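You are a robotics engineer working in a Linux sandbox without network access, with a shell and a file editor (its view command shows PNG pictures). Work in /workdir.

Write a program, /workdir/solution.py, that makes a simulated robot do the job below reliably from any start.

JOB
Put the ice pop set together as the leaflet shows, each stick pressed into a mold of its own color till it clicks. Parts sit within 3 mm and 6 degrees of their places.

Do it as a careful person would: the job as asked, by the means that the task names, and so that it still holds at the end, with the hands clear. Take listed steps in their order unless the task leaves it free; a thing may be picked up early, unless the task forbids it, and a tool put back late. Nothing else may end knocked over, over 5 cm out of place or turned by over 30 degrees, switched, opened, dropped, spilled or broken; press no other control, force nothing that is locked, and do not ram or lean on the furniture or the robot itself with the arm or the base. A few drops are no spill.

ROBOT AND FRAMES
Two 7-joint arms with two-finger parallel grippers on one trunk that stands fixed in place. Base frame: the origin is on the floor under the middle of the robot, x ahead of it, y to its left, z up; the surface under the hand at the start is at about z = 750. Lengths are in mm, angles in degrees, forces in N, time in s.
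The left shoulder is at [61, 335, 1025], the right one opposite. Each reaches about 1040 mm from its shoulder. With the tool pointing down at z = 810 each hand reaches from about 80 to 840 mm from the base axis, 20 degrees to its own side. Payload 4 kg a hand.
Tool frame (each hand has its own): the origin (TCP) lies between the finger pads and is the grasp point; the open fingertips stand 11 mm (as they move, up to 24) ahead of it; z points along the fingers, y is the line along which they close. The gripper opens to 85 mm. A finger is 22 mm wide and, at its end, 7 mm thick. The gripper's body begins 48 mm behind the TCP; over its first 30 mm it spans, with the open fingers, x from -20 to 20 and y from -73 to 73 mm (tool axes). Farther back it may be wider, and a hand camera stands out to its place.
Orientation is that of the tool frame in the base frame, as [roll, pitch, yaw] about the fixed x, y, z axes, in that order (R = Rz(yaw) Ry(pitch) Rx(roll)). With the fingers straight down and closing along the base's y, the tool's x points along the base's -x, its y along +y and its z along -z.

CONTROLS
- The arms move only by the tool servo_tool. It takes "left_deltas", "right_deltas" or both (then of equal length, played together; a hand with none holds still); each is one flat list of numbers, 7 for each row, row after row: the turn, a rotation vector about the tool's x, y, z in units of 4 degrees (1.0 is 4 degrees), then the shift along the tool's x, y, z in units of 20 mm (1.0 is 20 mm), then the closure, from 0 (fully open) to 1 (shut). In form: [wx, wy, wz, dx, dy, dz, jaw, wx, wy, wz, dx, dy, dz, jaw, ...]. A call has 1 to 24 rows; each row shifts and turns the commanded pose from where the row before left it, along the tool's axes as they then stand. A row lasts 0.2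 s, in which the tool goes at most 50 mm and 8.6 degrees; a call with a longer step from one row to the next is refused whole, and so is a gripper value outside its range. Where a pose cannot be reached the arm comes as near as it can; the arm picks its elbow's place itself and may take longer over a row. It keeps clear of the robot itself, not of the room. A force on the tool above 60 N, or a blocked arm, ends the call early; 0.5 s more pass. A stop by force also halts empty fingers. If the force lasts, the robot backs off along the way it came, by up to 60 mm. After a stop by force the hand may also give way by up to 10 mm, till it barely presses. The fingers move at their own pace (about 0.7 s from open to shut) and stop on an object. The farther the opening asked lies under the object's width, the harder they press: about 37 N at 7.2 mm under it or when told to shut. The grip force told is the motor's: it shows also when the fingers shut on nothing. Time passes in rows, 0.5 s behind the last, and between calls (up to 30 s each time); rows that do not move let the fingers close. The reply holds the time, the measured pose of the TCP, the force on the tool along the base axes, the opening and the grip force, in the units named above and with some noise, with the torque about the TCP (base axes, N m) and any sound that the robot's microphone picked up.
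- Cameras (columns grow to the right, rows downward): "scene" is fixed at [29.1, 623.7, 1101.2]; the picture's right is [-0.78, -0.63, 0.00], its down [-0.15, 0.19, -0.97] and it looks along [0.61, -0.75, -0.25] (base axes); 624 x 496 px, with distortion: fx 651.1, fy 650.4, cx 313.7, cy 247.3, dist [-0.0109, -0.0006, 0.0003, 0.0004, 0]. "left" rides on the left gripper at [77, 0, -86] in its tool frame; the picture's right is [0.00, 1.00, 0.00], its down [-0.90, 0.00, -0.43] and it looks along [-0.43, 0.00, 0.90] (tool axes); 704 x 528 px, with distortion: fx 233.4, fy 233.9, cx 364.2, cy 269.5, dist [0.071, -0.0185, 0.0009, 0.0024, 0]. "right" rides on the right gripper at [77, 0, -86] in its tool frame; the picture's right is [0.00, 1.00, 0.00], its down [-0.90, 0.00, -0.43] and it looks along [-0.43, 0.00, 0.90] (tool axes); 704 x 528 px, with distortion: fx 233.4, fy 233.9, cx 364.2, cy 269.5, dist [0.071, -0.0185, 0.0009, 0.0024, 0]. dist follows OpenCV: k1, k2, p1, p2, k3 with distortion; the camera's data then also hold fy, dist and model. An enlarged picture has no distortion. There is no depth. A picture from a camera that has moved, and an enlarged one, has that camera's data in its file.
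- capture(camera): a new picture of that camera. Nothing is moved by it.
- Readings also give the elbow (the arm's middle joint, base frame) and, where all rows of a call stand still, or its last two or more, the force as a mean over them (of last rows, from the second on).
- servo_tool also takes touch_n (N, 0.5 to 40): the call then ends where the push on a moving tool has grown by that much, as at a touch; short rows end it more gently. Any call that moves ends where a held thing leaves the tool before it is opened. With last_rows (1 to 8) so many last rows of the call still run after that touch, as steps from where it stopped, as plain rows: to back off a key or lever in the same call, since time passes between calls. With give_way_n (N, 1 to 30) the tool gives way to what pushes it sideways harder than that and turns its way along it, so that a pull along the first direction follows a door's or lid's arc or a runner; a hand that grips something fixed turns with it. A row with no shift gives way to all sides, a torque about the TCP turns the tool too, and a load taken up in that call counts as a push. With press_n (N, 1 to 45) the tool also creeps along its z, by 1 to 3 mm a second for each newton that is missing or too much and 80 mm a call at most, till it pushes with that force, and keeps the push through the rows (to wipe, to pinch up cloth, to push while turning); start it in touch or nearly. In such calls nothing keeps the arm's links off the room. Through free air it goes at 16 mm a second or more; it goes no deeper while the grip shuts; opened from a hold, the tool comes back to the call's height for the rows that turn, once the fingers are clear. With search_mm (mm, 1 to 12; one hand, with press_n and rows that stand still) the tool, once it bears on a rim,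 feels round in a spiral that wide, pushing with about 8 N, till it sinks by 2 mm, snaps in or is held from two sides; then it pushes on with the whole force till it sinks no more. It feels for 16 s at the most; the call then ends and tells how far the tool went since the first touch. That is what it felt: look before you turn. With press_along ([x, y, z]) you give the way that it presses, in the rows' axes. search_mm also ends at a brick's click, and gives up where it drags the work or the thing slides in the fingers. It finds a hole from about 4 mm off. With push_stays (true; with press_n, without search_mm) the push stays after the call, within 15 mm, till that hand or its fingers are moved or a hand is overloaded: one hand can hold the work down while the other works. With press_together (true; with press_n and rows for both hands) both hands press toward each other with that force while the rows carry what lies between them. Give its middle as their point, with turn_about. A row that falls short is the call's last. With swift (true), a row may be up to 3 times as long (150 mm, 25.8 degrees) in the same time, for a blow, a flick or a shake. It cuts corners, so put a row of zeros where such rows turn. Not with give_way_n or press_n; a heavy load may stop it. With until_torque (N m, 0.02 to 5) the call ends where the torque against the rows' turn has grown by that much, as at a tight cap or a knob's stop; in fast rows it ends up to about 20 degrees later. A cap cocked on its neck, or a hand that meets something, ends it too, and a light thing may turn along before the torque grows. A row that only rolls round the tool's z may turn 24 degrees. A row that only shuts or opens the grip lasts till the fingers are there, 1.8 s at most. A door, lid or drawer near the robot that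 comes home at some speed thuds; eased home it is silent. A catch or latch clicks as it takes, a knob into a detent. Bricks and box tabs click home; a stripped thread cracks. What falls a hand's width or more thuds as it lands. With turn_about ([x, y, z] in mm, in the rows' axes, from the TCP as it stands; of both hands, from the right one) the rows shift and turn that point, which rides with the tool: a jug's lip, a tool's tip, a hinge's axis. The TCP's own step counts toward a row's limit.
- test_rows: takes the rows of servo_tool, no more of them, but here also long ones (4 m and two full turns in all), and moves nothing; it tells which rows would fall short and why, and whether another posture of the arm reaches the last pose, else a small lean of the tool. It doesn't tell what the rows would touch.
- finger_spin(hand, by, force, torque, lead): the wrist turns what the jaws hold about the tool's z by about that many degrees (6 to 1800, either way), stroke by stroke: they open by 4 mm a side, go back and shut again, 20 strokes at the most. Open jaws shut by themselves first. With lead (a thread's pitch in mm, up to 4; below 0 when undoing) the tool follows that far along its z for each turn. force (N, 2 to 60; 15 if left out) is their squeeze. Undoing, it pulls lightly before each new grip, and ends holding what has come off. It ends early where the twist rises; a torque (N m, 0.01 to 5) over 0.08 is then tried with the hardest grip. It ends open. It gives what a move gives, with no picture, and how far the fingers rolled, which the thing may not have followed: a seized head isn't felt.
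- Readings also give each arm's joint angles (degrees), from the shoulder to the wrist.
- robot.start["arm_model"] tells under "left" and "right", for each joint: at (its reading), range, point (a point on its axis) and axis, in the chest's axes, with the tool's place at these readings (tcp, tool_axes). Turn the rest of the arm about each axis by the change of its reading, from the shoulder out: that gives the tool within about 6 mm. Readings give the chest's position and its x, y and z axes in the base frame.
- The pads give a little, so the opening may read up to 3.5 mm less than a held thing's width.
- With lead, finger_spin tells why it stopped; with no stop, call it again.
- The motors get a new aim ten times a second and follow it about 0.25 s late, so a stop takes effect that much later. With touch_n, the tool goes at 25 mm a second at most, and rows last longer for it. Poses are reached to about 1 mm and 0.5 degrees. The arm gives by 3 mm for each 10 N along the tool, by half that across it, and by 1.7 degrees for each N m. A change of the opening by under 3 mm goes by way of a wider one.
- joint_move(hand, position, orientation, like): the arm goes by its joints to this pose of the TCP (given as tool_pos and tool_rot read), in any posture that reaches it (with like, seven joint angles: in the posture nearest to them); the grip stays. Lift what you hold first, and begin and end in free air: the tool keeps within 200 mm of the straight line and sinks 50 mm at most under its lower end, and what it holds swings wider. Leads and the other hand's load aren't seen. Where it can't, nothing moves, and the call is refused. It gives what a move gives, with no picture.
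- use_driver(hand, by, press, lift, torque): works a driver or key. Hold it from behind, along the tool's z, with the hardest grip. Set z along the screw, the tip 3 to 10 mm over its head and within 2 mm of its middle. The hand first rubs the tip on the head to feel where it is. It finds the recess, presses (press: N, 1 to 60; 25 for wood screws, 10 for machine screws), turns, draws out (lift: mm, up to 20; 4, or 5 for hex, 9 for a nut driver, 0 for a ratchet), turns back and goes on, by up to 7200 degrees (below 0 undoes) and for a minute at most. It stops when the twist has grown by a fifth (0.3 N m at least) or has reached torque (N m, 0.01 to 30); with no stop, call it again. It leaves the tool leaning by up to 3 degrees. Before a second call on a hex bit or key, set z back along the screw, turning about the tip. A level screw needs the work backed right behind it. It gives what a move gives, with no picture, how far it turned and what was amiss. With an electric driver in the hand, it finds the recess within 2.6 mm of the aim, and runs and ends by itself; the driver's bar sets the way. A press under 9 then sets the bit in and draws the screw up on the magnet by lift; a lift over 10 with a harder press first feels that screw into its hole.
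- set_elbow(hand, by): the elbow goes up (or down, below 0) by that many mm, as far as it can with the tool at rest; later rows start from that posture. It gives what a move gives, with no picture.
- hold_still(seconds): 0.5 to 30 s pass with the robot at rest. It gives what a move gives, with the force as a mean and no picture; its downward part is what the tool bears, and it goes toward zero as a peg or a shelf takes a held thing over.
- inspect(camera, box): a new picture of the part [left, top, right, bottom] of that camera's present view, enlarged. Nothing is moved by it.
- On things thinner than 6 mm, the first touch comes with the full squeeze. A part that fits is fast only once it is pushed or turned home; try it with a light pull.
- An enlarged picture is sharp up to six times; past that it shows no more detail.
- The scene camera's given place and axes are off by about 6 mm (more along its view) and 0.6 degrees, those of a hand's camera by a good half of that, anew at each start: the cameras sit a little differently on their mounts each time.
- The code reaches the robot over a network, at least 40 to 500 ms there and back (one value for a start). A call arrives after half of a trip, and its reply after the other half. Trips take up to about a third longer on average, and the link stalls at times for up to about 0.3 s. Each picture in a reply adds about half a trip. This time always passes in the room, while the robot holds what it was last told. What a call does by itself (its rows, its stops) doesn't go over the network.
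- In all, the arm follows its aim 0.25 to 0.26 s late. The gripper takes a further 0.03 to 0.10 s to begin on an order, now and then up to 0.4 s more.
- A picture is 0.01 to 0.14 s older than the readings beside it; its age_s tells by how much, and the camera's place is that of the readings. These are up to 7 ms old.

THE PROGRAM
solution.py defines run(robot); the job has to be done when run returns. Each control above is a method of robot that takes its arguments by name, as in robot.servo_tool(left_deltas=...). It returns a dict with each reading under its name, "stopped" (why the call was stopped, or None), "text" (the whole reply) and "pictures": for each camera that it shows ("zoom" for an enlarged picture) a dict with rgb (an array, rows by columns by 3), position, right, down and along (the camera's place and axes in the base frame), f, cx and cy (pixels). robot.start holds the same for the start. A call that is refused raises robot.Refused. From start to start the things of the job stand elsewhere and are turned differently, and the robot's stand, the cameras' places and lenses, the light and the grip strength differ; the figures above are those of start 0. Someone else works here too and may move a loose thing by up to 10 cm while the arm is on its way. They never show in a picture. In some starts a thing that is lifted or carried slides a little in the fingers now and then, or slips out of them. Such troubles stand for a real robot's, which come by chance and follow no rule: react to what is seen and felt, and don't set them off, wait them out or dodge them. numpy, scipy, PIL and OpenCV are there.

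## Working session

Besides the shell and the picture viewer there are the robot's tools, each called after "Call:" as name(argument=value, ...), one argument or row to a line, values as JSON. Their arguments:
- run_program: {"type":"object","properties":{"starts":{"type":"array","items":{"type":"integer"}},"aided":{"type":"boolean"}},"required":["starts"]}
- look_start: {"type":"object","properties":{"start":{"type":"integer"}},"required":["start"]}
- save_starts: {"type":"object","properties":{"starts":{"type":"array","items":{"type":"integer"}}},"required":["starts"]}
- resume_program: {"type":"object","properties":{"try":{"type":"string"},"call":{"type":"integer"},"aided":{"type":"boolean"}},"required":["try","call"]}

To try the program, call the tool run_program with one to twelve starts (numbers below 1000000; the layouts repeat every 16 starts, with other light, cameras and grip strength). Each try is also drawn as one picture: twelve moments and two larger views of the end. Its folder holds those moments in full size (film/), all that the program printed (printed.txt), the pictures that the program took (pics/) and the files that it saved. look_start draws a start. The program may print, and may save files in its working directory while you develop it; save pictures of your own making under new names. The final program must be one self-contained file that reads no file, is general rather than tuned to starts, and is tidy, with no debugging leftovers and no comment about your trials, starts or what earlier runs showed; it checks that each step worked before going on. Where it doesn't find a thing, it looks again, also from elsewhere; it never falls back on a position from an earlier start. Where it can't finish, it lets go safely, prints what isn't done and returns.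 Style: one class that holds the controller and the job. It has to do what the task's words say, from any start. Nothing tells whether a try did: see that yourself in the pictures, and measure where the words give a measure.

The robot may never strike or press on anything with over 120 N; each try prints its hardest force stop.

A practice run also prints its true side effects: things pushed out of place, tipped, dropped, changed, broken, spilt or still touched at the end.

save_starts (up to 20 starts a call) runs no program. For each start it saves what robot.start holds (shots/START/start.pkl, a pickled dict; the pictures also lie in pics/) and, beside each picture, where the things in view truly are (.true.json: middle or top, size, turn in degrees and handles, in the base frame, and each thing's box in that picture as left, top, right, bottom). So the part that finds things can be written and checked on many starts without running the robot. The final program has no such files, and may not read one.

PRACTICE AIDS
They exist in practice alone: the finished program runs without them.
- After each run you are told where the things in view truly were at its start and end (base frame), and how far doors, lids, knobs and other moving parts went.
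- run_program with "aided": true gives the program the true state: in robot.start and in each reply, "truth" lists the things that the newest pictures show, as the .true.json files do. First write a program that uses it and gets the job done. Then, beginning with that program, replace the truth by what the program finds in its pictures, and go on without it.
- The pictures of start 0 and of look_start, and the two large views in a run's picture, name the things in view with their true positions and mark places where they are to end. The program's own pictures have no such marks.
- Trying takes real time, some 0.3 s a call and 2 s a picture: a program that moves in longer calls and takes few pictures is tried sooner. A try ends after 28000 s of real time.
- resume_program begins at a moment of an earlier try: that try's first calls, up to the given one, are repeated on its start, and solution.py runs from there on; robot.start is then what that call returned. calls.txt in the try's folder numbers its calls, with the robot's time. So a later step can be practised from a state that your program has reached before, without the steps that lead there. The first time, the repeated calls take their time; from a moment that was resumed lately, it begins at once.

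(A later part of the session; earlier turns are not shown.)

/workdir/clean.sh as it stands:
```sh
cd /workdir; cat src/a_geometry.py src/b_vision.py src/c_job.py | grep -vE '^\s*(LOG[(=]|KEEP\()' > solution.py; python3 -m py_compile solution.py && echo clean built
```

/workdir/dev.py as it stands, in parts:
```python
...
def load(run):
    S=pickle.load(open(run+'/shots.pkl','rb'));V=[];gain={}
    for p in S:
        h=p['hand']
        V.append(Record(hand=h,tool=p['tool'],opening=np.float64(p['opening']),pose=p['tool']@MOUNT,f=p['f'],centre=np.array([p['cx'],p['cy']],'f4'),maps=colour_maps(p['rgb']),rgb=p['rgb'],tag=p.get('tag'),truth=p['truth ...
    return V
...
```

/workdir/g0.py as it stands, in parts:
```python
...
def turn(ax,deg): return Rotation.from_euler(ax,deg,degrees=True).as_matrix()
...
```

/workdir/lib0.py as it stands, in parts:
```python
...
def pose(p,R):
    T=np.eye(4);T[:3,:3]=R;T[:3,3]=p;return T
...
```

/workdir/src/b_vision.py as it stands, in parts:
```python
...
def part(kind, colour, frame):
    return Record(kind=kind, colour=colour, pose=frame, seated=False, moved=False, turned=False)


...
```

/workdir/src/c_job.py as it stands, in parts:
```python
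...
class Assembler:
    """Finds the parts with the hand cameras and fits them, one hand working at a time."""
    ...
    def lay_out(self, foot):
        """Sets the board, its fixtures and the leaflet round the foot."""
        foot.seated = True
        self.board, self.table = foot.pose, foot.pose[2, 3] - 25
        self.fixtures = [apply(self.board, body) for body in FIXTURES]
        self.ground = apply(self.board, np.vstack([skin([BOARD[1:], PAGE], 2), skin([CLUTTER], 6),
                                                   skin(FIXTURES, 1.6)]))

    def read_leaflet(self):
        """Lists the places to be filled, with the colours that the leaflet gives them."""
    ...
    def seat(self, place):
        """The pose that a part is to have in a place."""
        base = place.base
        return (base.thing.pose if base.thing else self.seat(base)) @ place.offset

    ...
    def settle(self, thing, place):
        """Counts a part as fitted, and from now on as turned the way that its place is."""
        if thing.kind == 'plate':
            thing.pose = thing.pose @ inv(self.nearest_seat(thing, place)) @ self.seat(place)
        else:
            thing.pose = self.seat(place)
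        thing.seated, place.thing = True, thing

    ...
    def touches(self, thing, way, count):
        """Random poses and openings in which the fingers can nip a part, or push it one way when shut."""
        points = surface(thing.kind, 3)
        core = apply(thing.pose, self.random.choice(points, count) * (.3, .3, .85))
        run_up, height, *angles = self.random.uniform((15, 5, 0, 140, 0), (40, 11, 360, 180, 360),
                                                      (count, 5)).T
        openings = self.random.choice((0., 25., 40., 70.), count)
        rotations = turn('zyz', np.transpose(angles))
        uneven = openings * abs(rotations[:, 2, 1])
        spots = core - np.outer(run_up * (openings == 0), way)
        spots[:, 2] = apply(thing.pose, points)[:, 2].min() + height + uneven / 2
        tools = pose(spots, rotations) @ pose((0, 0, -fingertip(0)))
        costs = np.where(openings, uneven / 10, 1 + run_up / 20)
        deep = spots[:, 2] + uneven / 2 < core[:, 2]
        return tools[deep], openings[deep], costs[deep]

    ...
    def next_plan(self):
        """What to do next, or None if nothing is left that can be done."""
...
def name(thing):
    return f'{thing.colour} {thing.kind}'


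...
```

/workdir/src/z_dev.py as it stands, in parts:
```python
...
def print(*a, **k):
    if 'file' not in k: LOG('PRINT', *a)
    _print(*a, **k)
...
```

```bash
cd /workdir && ls runs/*/shots.bin 2>/dev/null | head; sed -i 's/"""Random poses and openings in which the fingers can nip a part, or push it one way when shut."""/"""Random poses and openings in which the fingers can nip a part, or push it when shut."""/' src/c_job.py && cat >> dev2.py <<'EOF'
def synth(x0=588,y0=-70,skip=0,start=36):
    """an Assembler with the set built, but for its last parts"""
    global read_panel
    r=pickle.load(open(f'/workdir/shots/{start}/start.pkl','rb'))
    a=Assembler(Record(start=r,Refused=KeyError));a.parts=[part('foot','white',pose((x0,y0,775),turn('z',-90)))]
    a.lay_out(a.parts[0]);keep=read_panel
    a.look_from=lambda *x:None;read_panel=lambda *x:['red','green','yellow','red','green','yellow'];a.read_leaflet();read_panel=keep;del a.look_from
    for pl in a.places[:len(a.places)-skip]:
        t=part(pl.kind,pl.colour,a.seat(pl));a.parts.append(t);a.settle(t,pl)
    return a
EOF
cat > t24.py <<'EOF'
from dev2 import *
a=synth(skip=1);c=a.places[-1].colour
a.parts.append(part('stick',c,pose((661.4,-120,779.7),turn('ZXZ',(-110.6,94.4,15.1)))))
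t0=time.time();p=a.next_plan();print(p and (name(p.thing),p.hand,p.opening,p.shift,p.cost),time.time()-t0)
a=synth(588,30,skip=1);a.parts.append(part('stick',c,pose((752.8,-189.8,779.4),turn('ZXZ',(108,104,0)))))
for k in range(3):
    p=a.next_plan();print(p and (name(p.thing),p.hand,p.opening,p.shift,p.cost,p.target[:3,3]),time.time()-t0)
a=synth();print(a.next_plan())
EOF
timeout 500 python3 t24.py; sh clean.sh
```

```text
runs/009_start3/shots.bin
runs/009_start7/shots.bin
runs/010_start7/shots.bin
runs/011_start4/shots.bin
runs/013_start22/shots.bin
('yellow stick', 'right', np.float64(40.0), array([ 55.5, -45.9,   0. ]), np.float64(-0.850767829047979)) 7.594090461730957
('yellow stick', 'right', np.float64(26.2), None, np.float64(7.76698662968363), array([398. , -90. , 767.2])) 13.0025794506073
('yellow stick', 'right', np.float64(26.2), None, np.float64(8.747122649639646), array([ 368. , -270. ,  767.2])) 18.535370588302612
('yellow stick', 'right', np.float64(26.2), None, np.float64(7.512193031471162), array([398. ,  60. , 767.2])) 23.652554273605347
None
clean built
```

```bash
cd /workdir && ls && sh clean.sh && python3 -m py_compile solution.py && wc solution.py && md5sum solution.py && grep -n "LOG\|KEEP\|truth\|open(" solution.py | head
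```

```text
__pycache__
b.py
build.sh
chk.py
clean.sh
dev.py
dev2.py
e.py
fitdims.py
g0.py
gr.py
lg.sh
lib0.py
lib1.py
mkresume.py
mont.py
pics
rect.py
runs
shots
sm.py
solution.py
span.sh
src
src_v1
src_v2
src_v3
src_v4
start0
sub.py
t1.py
t10.py
t11.py
t12.py
t13.py
t14.py
t15.py
t16.py
t17.py
t18.py
t19.py
t2.py
t20.py
t21.py
t22.py
t23.py
t24.py
t3.py
t4.py
t5.py
t6.py
t7.py
t8.py
t9.py
v
v1.py
v2.py
v3.py
v4.py
v5.py
clean built
 1652 10246 84894 solution.py
01f6c12eff2f060dd083a42a46c4b52b  solution.py
```

```bash
cd /workdir && cat src/c_job.py
```

```text
# ------------------------------------------------------------------------------ the job

STEPS = ('leg', 'plate', 'mold', 'stick')
# How far above its seat each part is clear of what takes it, and the push that seats it.
ENTRY = {'leg': 20, 'plate': 14, 'mold': 70, 'stick': 50}
PUSH = {'leg': 10, 'plate': 10, 'mold': 6, 'stick': 15}
# Molds and sticks have play; by more than so many degrees they may not be left askew.
TWIST = {'leg': np.inf, 'plate': np.inf, 'mold': 2.5, 'stick': 4.5}
# Lower than this above its seat a stick binds in its mold and would lift it.
BINDING = 28
# The tilts in which each part rests on the table, and the radius of a view that holds it.
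RESTS = {'leg': [(90, -90)], 'plate': [(0,)], 'mold': [(0,), (86, -86)], 'stick': [(104, -104)]}
SIZE = {'leg': 65, 'plate': 125, 'mold': 65, 'stick': 65}
OTHER = {'left': 'right', 'right': 'left'}
HALF_TURNS = pose(rotation=turn('z', (0, 180)))
HEADINGS = range(0, 360, 45)


class Trouble(Exception):
    """A step did not go as planned."""


class Assembler:
    """Finds the parts with the hand cameras and fits them, one hand working at a time."""

    def __init__(self, robot):
        self.robot, self.reading = robot, robot.start
        chest = pose(self.reading['chest position'], np.transpose(self.reading['chest axes']))
        self.arms = {hand: read_arm(robot.start['arm_model'][hand], chest) for hand in SIDES}
        self.scene_camera = robot.start['pictures']['scene']['position']
        self.mounts = dict.fromkeys(SIDES, MOUNT)
        self.closure = dict.fromkeys(SIDES, 0)
        self.random = np.random.default_rng(0)
        self.parked, self.held, self.setbacks, self.clicked = set(), None, 0, False
        self.fixtures, self.parts, self.places = [], [], []
        # Until the board is found, the hands keep high above the middle of the table.
        self.board, self.table = pose((560, 0, 775)), 870
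        self.ground = skin([box((780, 1100), (-500, 500), (1030, 1040))], 10)

    # ---- readings

    def tool(self, hand):
        return pose(self.reading[f'{hand}_tool_pos'], turn('xyz', self.reading[f'{hand}_tool_rot']))

    def joints(self, hand):
        return np.array(self.reading[f'{hand}_joint angles'])

    def opening(self, hand):
        return np.float64(self.reading[f'{hand}_gripper_width'])

    def holds(self, hand):
        return self.held is not None and self.held.hand == hand

    # ---- free room

    def room(self, things, middle=None):
        """The terrain with these things in it: all of it roughly, or finely round a middle."""
        points = np.vstack([self.ground] + [apply(thing.pose, surface(thing.kind, 1.6))
                                            for thing in things])
        if middle is None:
            return terrain(points, (500, 0), 900, 4, [8], self.table)
        return terrain(points, middle, 130, 1, CROWDING, self.table)

    def others(self, thing):
        return [other for other in self.parts if other is not thing]

    def loose(self):
        return [thing for thing in self.parts if not thing.seated]

    def lying(self):
        return self.others(self.held and self.held.thing)

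    def outer_points(self, hand):
        """Points on a hand and on what it holds, in the tool's frame."""
        points = [HAND_POINTS, thinned(opened(FINGER_POINTS, self.opening(hand)), 8)]
        if self.holds(hand):
            points.append(apply(inv(self.held.grasp), surface(self.held.thing.kind, 8)))
        return np.vstack(points)

    def ceiling(self):
        """A height that is well above all the parts that are not in a hand."""
        tops = [body[..., 2].max() for body in bodies(self.lying()) + self.fixtures]
        return max(tops, default=self.table) + 22

    def aloft(self, hand, tool):
        """A tool pose, raised until the hand and its load are above all the parts."""
        lowest = apply(tool, self.outer_points(hand))[:, 2].min()
        return raised(tool, max(self.ceiling() - lowest, 0))

    def inward(self, points):
        """The shift that takes each point to where a dropped part would not bounce off the table."""
        offset = points - self.board[:3, 3]
        return np.clip(offset, (-160, -360, -np.inf), (np.inf, 400, np.inf)) - offset

    def hand_room(self, tools, things):
        """How far the hand's body and the wrist stay above some things, for each pose."""
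        return headroom(self.room(things), apply(tools, HAND_POINTS))[8]

    # ---- motion

    def servo(self, hand, rows, **options):
        for first in range(0, len(rows), 24):
            deltas = [float(value) for row in rows[first:first + 24]
                      for value in (*row[:3] / 4, *row[3:] / 20, self.closure[hand])]
            self.reading = self.robot.servo_tool(**{f'{hand}_deltas': deltas}, **options)
            self.clicked |= bool(re.search('heard:.*(snap|click)', self.reading['text']))
            if self.reading['stopped']:
                break
        self.check_hold(hand)

    def check_hold(self, hand):
        if self.holds(hand) and self.opening(hand) < self.held.width / 2:
            raise Trouble(f'the {name(self.held.thing)} slipped out')

    def slide(self, hand, goal, step, **options):
        """Goes straight to a pose, so many mm a row, and tells how far above it the tool ends."""
        way = difference(self.tool(hand), goal)
        count = int(max(norm(way[3:]) / step, norm(way[:3]) / 5)) + 1
        poses = motion(np.linspace(0 * way, way, count + 1))
        self.servo(hand, [difference(*pair) for pair in zip(poses, poses[1:])], **options)
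        return self.tool(hand)[2, 3] - goal[2, 3]

    def grip(self, hand, opening):
        closure = float(np.clip(1 - opening / 85, 0, 1))
        if closure != self.closure[hand]:
            self.closure[hand] = closure
            self.servo(hand, [np.zeros(6)])

    def rise(self, hand):
        """Draws a hand straight up, gently at first, until it is above all the parts."""
        goal = self.aloft(hand, self.tool(hand))
        if goal[2, 3] > self.tool(hand)[2, 3] + 30:
            self.slide(hand, raised(self.tool(hand), 22), 6)
        if goal[2, 3] > self.tool(hand)[2, 3] + 3 and self.slide(hand, goal, 22) < -15:
            raise Trouble(f'the {hand} hand could not rise')

    def draw_in(self, hand):
        """Carries a part low over the table and away from its edge, if there is room."""
        tool, land, points = self.tool(hand), self.room(self.lying()), self.outer_points(hand)
        for share, height in product((1, .6), (30, 55, 80)):
            shift = share * self.inward(tool[:3, 3])
            path = pose(np.linspace(0 * shift, shift, 12)) @ raised(tool, height)
            if (norm(shift) > 25 and headroom(land, apply(path, points))[8].min() > 12
                    and self.within_reach(hand, self.aloft(hand, path[-1]), 45)):
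                LOG('draw in', shift, height)
                self.slide(hand, path[0], 6)
                self.slide(hand, path[-1], 12)
                return

    def within_reach(self, hand, goal, change):
        """Whether the arm reaches a pose with no joint turned by more than some degrees."""
        angles, strain = postures(self.arms[hand], goal[None])
        return (np.isfinite(strain) & (abs(angles - self.joints(hand)).max(-1) < change)).any()

    def hop(self, hand, goal, angles):
        """One move by the joints, to the posture nearest to some angles; tells if it was taken."""
        orientation = Rotation.from_matrix(goal[:3, :3]).as_euler('xyz', degrees=True)
        try:
            self.reading = self.robot.joint_move(hand=hand, position=goal[:3, 3].tolist(),
                                                 orientation=orientation.tolist(), like=angles.tolist())
        except self.robot.Refused:
            return False
        self.check_hold(hand)
        if self.reading['stopped']:
            raise Trouble(f"the {hand} arm was stopped: {self.reading['stopped']}")
        return True

    def edge(self, hand, goal):
        """A short move in the arm's present posture: by the joints if it can, as that is more exact."""
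        if not (self.within_reach(hand, goal, 35) and self.hop(hand, goal, self.joints(hand))):
            self.slide(hand, goal, 5, touch_n=8)
        if norm(difference(goal, self.tool(hand))) > 5:
            raise Trouble(f'the {hand} hand fell short of its aim')

    def swing(self, hand, end, goal=None):
        """Turns the joints evenly to some angles, in pieces over which the tool keeps fairly straight.

        No piece ends with the wrist stretched out, where a pose leaves the posture open.
        """
        path = np.linspace(self.joints(hand), end, 21)
        tools = forward(self.arms[hand], path)[0]
        track = tools[:, :3, 3]
        if (norm(track - np.linspace(track[0], track[-1], 21), axis=1).max() < 150
                and track[:, 2].min() > track[[0, -1], 2].min() - 35
                and self.hop(hand, tools[-1] if goal is None else goal, end)):
            return True
        middle = path[max(range(4, 17), key=lambda k: min(abs(path[k, 5]), 20) - abs(k - 10))]
        return (abs(end - path[0]).max() > 25
                and self.swing(hand, middle) and self.swing(hand, end, goal))

    def links(self, hand, angles):
        """The tool's poses and points along the arm, from the shoulder out, for rows of angles."""
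        tools, joints = forward(self.arms[hand], angles)
        chain = [joints[:, 1], joints[:, 3], joints[:, 5], tools[:, :3, 3]]
        return tools, np.hstack([np.linspace(*pair, 5, axis=1) for pair in zip(chain, chain[1:])])

    def ways(self, hand, start, end, first_spread):
        """Lists of postures by which the arm passes all things and the other arm, direct ones first."""
        land, points = self.room(self.lying()), self.outer_points(hand)
        other_arm = self.links(OTHER[hand], self.joints(OTHER[hand])[None])[1][0]

        def clearances(first, last):
            count = int(abs(last - first).max() / 2) + 2
            tools, arm = self.links(hand, np.linspace(first, last, count))
            x, y, _ = (tools[:, :3, 3] - self.board[:3, 3]).T
            over_table = np.minimum(x + 240, 480 - abs(y))
            return np.array([headroom(land, apply(tools, points))[8] - 12,
                             headroom(land, arm[:, 4:10])[8] - 90,
                             norm(arm[:, :, None] - other_arm, axis=-1).min((1, 2)) - 190,
                             norm(arm - self.scene_camera, axis=-1).min(1) - 130,
                             arm[:, 10:, 0].min(1) - 165, 660 - abs(tools[:, 1, 3]),
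                             over_table if self.holds(hand) else tools[:, 0, 3]])

        least = np.minimum(np.minimum(clearances(start, start), clearances(end, end)) - 3, 0)[:, :1]
        limits = self.arms[hand].limits + [[12], [-12]]
        for spread in np.linspace(first_spread, 45, 120):
            via = np.clip((start + end) / 2 + spread * self.random.normal(size=7), *limits)
            way = [via, end] if spread else [end]
            if all((clearances(*pair) > least).all() for pair in zip([start] + way, way)):
                yield way

    def travel(self, hand, goals, then=None, prices=0):
        """Takes a hand to the handiest of some poses, in a posture that suits the next pose too."""
        self.parked.discard(hand)
        goals, spread = np.reshape(goals, (-1, 4, 4)), 0
        angles, strain = postures(self.arms[hand], goals)
        if then is not None:
            strain = np.maximum(strain, np.minimum(postures(self.arms[hand], then[None])[1], 50))
        nearest = norm(self.links(hand, angles.reshape(-1, 7))[1] - self.scene_camera, axis=-1).min(1)
        strain += np.reshape(prices, (-1, 1)) + np.maximum(190 - nearest, 0).reshape(strain.shape) / 10
        for _ in range(8):
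            cost = strain + abs(angles - self.joints(hand)).max(-1) / 50
            index = np.unravel_index(cost.argmin(), cost.shape)
            if np.isinf(cost[index]):
                break
            way = next(self.ways(hand, self.joints(hand), angles[index], spread), None)
            LOG('travel', hand, way and len(way), self.joints(hand).round(), angles[index].round(), round(cost[index], 1))
            if (way and all(self.swing(hand, via) for via in way[:-1])
                    and self.swing(hand, way[-1], goals[index[0]])):
                return
            strain[abs(angles - angles[index]).max(-1) < (1 if way else 25)] = np.inf
            spread = 15 if way else spread
        raise Trouble(f'the {hand} arm has no free way')

    def park(self, hand):
        """Takes a hand aside, to where its camera overlooks the other's work."""
        if hand not in self.parked:
            target = self.board[:3, 3] + (0, 0, 70)
            goals = [aimed(np.array((350, y * SIDES[hand], 1170)), target, heading)
                     for y, heading in product((560, 510, 450), HEADINGS)]
            self.travel(hand, goals, prices=np.repeat((0, 2, 4), len(HEADINGS)))
            self.parked.add(hand)

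    # ---- looking

    def look(self, hand, target, radius):
        """An enlarged picture of what lies within a radius of the target."""
        camera, tool = self.robot.start['pictures'][hand], self.tool(hand)
        view = Record(hand=hand, tool=tool, pose=tool @ self.mounts[hand], f=camera['f'],
                      centre=np.array((camera['cx'], camera['cy'])),
                      hands=hand_solids(tool, self.opening(hand))[:-len(WRIST)]
                      + hand_solids(self.tool(OTHER[hand]), self.opening(OTHER[hand])))
        size = np.array(camera['rgb'].shape[1::-1])
        middle, depth = project(view, np.array(target))
        half = size / 2 * np.clip(2 * radius * view.f / depth / size[1], 1 / 6, 1)
        middle = np.clip(middle, half, size - half)
        frame = np.r_[middle - half, middle + half].astype(int)
        reply = self.robot.inspect(camera=hand, box=frame.tolist())
        picture = reply['pictures']['zoom']
        view.f, view.centre = picture['f'], np.array((picture['cx'], picture['cy']))
        view.maps = colour_maps(picture['rgb'])
        KEEP(self, view, picture, reply)
        return view

    def look_from(self, hand, eye, target, radius, headings=HEADINGS):
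        """A picture from a given place; after a setback, from a slightly different one each time."""
        eye = eye + self.random.uniform(-1, 1, 3) * (35, 35, 10) * (self.setbacks > 0)
        self.park(OTHER[hand])
        self.grip(hand, 85)
        self.travel(hand, [aimed(eye, target, heading) for heading in headings])
        return self.look(hand, target, radius)

    def look_with_both(self, target, radius):
        return [self.look(hand, target, radius) for hand in SIDES]

    def sights(self, thing, views):
        """Some views, each with the cover of all that may hide a part there."""
        return [(view, cover(view, self.fixtures + bodies(self.others(thing)))) for view in views]
< truncated lines 291-656 >
...)

    def hinders(self, thing):
        """Whether a loose part lies where another is to go, or where the rack would shut it in."""
        free = [place for place in self.places if not place.thing]
        # A part is left alone if it may be caught in a plate whose whereabouts are unknown.
        if any(self.entered(thing, place) for place in free) or ('plate', 'white') in self.missing():
            return False
        if any(self.blocks(thing, place) for place in free):
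            return True
        step = STEPS.index(thing.kind)
        near = abs(difference(self.parts[0].pose, thing.pose)[3:5]) < (240, 140)
        if step < 2 or not near.all() or not free or STEPS.index(free[0].kind) >= step:
            return False
        rack = [part(place.kind, place.colour, self.seat(place)) for place in self.places
                if STEPS.index(place.kind) <= step]
        return not any(pick.cost < 10 and pick.width > 6
                       for pick in self.picks(thing, self.parts[:1] + rack))

    def plan_for(self, due):
        """A plan to fill one of some places, or to make that easier by laying a part elsewhere."""
        wanted = [pair for pair in product(self.loose(), due) if self.suits(*pair)]
        wanted = [pair for pair in wanted if self.entered(*pair)] or wanted
        wanted = [(self.picks(thing, self.others(thing)), thing, place) for thing, place in wanted]
        wanted.sort(key=lambda entry: entry[0][0].cost if entry[0] else np.inf)
        plan = None
        for picks, _, place in wanted:
            if picks and not (plan and plan.cost < picks[0].cost + 1):
                plan = cheapest([plan, self.plan_fitting(picks, place)])
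        if plan and plan.cost < 10:
            return plan
        detours = []
        for picks, _, place in wanted:
            detours.append(self.plan_staging(picks, place))
            if detours[-1] and detours[-1].cost < 18:
                return plan if plan and plan.cost < detours[-1].cost else detours[-1]
        for thing in self.loose():
            gaps = [norm(thing.pose[:3, 3] - other.pose[:3, 3]) for _, other, _ in wanted]
            if not thing.moved and any(0 < gap < 120 for gap in gaps):
                detour = self.plan_staging(self.picks(thing, self.others(thing)))
                if detour and detour.cost < 18:
                    return detour
        return plan or cheapest(detours)

    def next_plan(self):
        """What to do next, or None if nothing is left that can be done."""
        free = [place for place in self.places if not place.thing]
        first, later = ([place for place in free if (place.kind, place.rank) == (free[0].kind, rank)]
                        for rank in (False, True))
        hindering = [self.picks(thing, self.others(thing))
                     for thing in self.loose() if self.hinders(thing)]
        for picks in sorted(filter(None, hindering), key=lambda picks: picks[0].cost):
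            own = [place for place in first or later if self.suits(picks[0].thing, place)]
            plan = (cheapest(self.plan_fitting(picks, place) for place in own)
                    or self.plan_staging(picks))
            if plan:
                return plan
        plan = self.plan_for(first) or self.plan_for(later)
        if plan and plan.cost < 20:
            return plan
        stuck = [thing for thing in self.loose() if (thing.kind == free[0].kind or self.hinders(thing))
                 and all(pick.cost > 20 for pick in self.picks(thing, self.others(thing)))]
        return cheapest(map(self.plan_drag, stuck)) or plan

    # ---- handling

    def approach(self, plan):
        """Brings the fingers down round or beside a part, after a last look at it."""
        hand, thing = plan.hand, plan.thing
        self.park(OTHER[hand])
        self.grip(hand, plan.opening)
        self.travel(hand, self.aloft(hand, thing.pose @ plan.grasp), then=thing.pose @ plan.grasp)
        before, views = thing.pose, []
        for camera in (hand, OTHER[hand]):
            views.append(self.look(camera, before[:3, 3], SIZE[thing.kind] + 20))
            thing.pose = before
            fit = refine(thing, self.sights(thing, views), LEVEL)
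            if fit > .7:
                break
        LOG('before grasp', round(fit, 2), difference(before, thing.pose), ERR(thing))
        if fit < .55 or norm(difference(before, thing.pose)) > 7:
            raise Trouble(f'the {name(thing)} is no longer where it was')
        goal = thing.pose @ plan.grasp
        room = headroom(self.room(self.parts), apply(goal, self.outer_points(hand)))[8]
        self.edge(hand, raised(goal, max(10 - room, 15)))
        short = self.slide(hand, goal, 5, touch_n=6)
        LOG('down', round(short, 1), difference(goal, self.tool(hand)))
        if short > 3:
            raise Trouble(f'the {hand} hand met something on its way down')
        plan.grasp = plan.grasp @ pose(np.array((1, 0, 1)) * difference(goal, self.tool(hand))[3:])

    def fetch(self, plan):
        """Takes hold of a part."""
        self.approach(plan)
        self.grip(plan.hand, 0)
        LOG('width', self.opening(plan.hand), plan.width)
        if not -4 < self.opening(plan.hand) - plan.width < 3:
            self.grip(plan.hand, plan.opening)
            raise Trouble(f'the {plan.hand} hand missed the {name(plan.thing)}')
        self.held, plan.origin = plan, plan.thing.pose

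    def drag(self, plan):
        """Moves a part along the table with the fingers shut on it or behind it."""
        self.approach(plan)
        self.grip(plan.hand, 0)
        self.slide(plan.hand, pose(plan.shift) @ self.tool(plan.hand), 4, touch_n=5)
        LOG('dragged', self.opening(plan.hand), self.tool(plan.hand)[:3, 3])
        self.grip(plan.hand, plan.opening)
        raise Trouble(f'the {name(plan.thing)} lay out of reach and has been shifted')

    def regard(self, plan):
        """Measures how the part now lies in the hand, and where the part that takes it is."""
        thing, tool, base = plan.thing, self.tool(plan.hand), plan.place and plan.place.base.thing
        thing.pose = tool @ inv(plan.grasp)
        views = self.look_with_both((2 * thing.pose + plan.target)[:3, 3] / 3, SIZE[thing.kind] + 20)
        fit = find_held(thing, self.sights(thing, views), tool)
        LOG('in hand', round(fit, 2), difference(inv(thing.pose) @ tool, plan.grasp), ERR(thing))
        if fit < .4:
            raise Trouble(f'the {name(thing)} does not lie in the hand as it should')
        plan.grasp = inv(thing.pose) @ tool
        if base:
            before = base.pose
            fit = refine(base, self.sights(base, views), NUDGED)
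            LOG('base', round(fit, 2), difference(before, base.pose), ERR(base))
            if fit < .35:
                raise Trouble(f'the {name(base)} is no longer where it was')
            plan.target = base.pose @ inv(before) @ plan.target

    def press_home(self, plan):
        """Lowers the held part into its place; tells whether it got there, and a stick with a click."""
        hand, kind, goal = plan.hand, plan.thing.kind, plan.target @ plan.grasp
        gentle = {'mold': 12, 'stick': min(self.tool(hand)[2, 3] - goal[2, 3], BINDING)}
        if kind in gentle and self.slide(hand, raised(goal, gentle[kind]), 5, touch_n=5) > 3:
            LOG('early touch', difference(goal, self.tool(hand)), self.reading[f'{hand}_wrist_force'])
            return False
        # A part that is only being turned straight has been home already.
        self.clicked = plan.thing.turned
        beyond = 8 if kind == 'stick' else 0 if self.drop(plan) > 1 else 3
        left = self.slide(hand, raised(goal, -beyond), 2.5, touch_n=PUSH[kind]) - beyond
        LOG('press', round(left, 1), (self.tool(hand) - goal)[:3, 3], self.reading[f'{hand}_wrist_force'], self.clicked)
        if not self.clicked and (left > 5 or kind == 'stick'):
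            self.servo(hand, [np.zeros(6)] * 3, press_n=PUSH[kind] + 7, search_mm=3,
                       press_along=(-self.tool(hand)[2, :3]).tolist())
            left = self.tool(hand)[2, 3] - goal[2, 3]
            LOG('search', round(left, 1), (self.tool(hand) - goal)[:3, 3], self.reading[f'{hand}_wrist_force'], self.clicked)
        return self.clicked or left < (1 if kind == 'stick' else 5)

    def drop(self, plan):
        """How far above its seat the part is to be let go."""
        return plan.target[2, 3] - self.seat(plan.place)[2, 3] if plan.place else 0

    def offer(self, plan):
        """Carries the held part to just above its target and tries to set it there."""
        hand, goal, grasp = plan.hand, plan.target @ plan.grasp, plan.grasp
        entry = ENTRY[plan.thing.kind] - self.drop(plan) + 5 if plan.place else 15
        self.rise(hand)
        self.travel(hand, self.aloft(hand, goal), then=goal)
        if self.slide(hand, raised(goal, entry + 12), 5, touch_n=5) > 3:
            self.slide(hand, raised(self.tool(hand), 15), 5)
        self.regard(plan)
        goal = plan.target @ plan.grasp
        if norm(difference(grasp, plan.grasp)) > 10 or self.hand_room(goal, self.lying()) < 0:
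            self.held = plan.place and self.plan_fitting([plan], plan.place) or self.plan_return(plan)
            return False
        self.edge(hand, raised(goal, entry))
        return self.press_home(plan) if plan.place else self.set_down(plan)

    def deliver(self):
        """Takes the held part to its place or its spot on the table and lets go of it there."""
        plan = self.held
        home = plan.place and self.entered(plan.thing, plan.place) and self.press_home(plan)
        self.draw_in(plan.hand)
        for _ in range(4):
            if not home and not self.bound(self.held):
                home = self.offer(self.held)
        plan, thing, place = self.held, plan.thing, self.held.place
        if not home:
            raise Trouble(f'the {name(thing)} does not go in')
        self.release(plan)
        thing.pose, thing.moved = raised(plan.target, -self.drop(plan)), True
        self.rise(plan.hand)
        if place:
            self.confirm(thing, place)

    def confirm(self, thing, place):
        """Checks by sight that a part sits in its place; one that sits askew is turned straight."""
        views = self.look_with_both(thing.pose[:3, 3], SIZE[thing.kind])
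        fit = refine(thing, self.sights(thing, views), PLACED)
        twist = abs(difference(self.nearest_seat(thing, place), thing.pose)[2])
        LOG('placed', fit, difference(self.nearest_seat(thing, place), thing.pose), ERR(thing))
        if twist > TWIST[thing.kind] and fit > .6 and self.entered(thing, place) and not thing.turned:
            thing.turned = True
            picks = self.picks(thing, self.others(thing))
            flat_sided = [pick for pick in picks if abs(pick.grasp[1, 1]) > .9]
            plan = self.plan_fitting(flat_sided or picks, place)
            LOG('askew', plan and (plan.cost, plan.width))
            if plan:
                self.fetch(plan)
                return self.deliver()
        sits = fit > .35 and self.within(thing, place)
        self.settle(thing, place)
        if not sits:
            raise Trouble(f'the {name(thing)} may not sit in its place')
        self.setbacks = 0

    def set_down(self, plan):
        return self.slide(plan.hand, raised(plan.target @ plan.grasp, -1), 4, touch_n=3) < 8

    def bound(self, plan):
        """Whether the held part is a stick that binds in its mold."""
        plan.thing.pose = self.tool(plan.hand) @ inv(plan.grasp)
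        return plan.thing.kind == 'stick' and plan.place and self.entered(plan.thing, plan.place)

    def release(self, plan):
        self.held = None
        self.grip(plan.hand, plan.width + 8)

    def carries(self):
        """Whether a hand holds a part that is free to be carried."""
        plan = self.held
        return plan and self.opening(plan.hand) > plan.width / 2 and not self.bound(plan)

    def recover(self):
        """Lays down what is still held and draws the hands up."""
        if self.carries():
            try:
                self.held = self.plan_return(self.held)
                self.deliver()
            except Trouble as trouble:
                print(f'{trouble}; letting go')
        if self.held:
            plan, tool, carried = self.held, self.tool(self.held.hand), self.carries()
            self.held, self.parts = None, self.parts if self.bound(plan) else self.others(plan.thing)
            if carried:
                depth = max(self.hand_room(tool, self.parts) - 3, 0)
                self.slide(plan.hand, raised(tool, -depth), 4, touch_n=3)
            self.release(plan)
        for hand in SIDES:
            self.rise(hand)

    # ---- the whole job

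    def build(self):
        """Fits part after part, with a new survey after any trouble and once more at the end."""
        surveyed = False
        for _ in range(80):
            if self.setbacks > 9:
                return
            try:
                if not self.places:
                    self.find_board()
                    self.read_leaflet()
                if not surveyed:
                    self.recover()
                    self.survey()
                plan = self.next_plan()
                if plan is None and not surveyed:
                    if all(place.thing for place in self.places):
                        return
                    self.setbacks += 3
                surveyed = plan is not None
                if plan and plan.shift is not None:
                    LOG('DRAG', name(plan.thing), plan.thing.pose[:3, 3], plan.hand, plan.opening, plan.shift, plan.cost, (plan.thing.pose @ plan.grasp)[:3, 2:].T)
                    self.drag(plan)
                elif plan:
                    LOG('PLAN', plan.thing.colour, plan.thing.kind, plan.thing.pose[:3, 3], plan.hand, plan.width, plan.opening, round(plan.cost, 1), plan.grasp[:3, 2], plan.target[:3, 3], bool(plan.place), self.reading['time'])
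                    self.fetch(plan)
                    self.deliver()
            except (Trouble, self.robot.Refused) as trouble:
                print(f'{trouble}; looking again')
                surveyed = False
                self.setbacks += 1

    def run(self):
        try:
            self.build()
            self.recover()
            for hand in SIDES:
                self.park(hand)
        except (Trouble, self.robot.Refused) as trouble:
            print(f'Stopped: {trouble}.')
        undone = [name(place) for place in self.places if not place.thing]
        if undone or not self.places:
            print('Not done:', ', '.join(undone) or 'the whole set')
        else:
            print('The set is put together.')


def name(thing):
    return f'{thing.colour} {thing.kind}'


def cheapest(plans):
    return min(filter(None, plans), key=lambda plan: plan.cost, default=None)


def run(robot):
    Assembler(robot).run()
```

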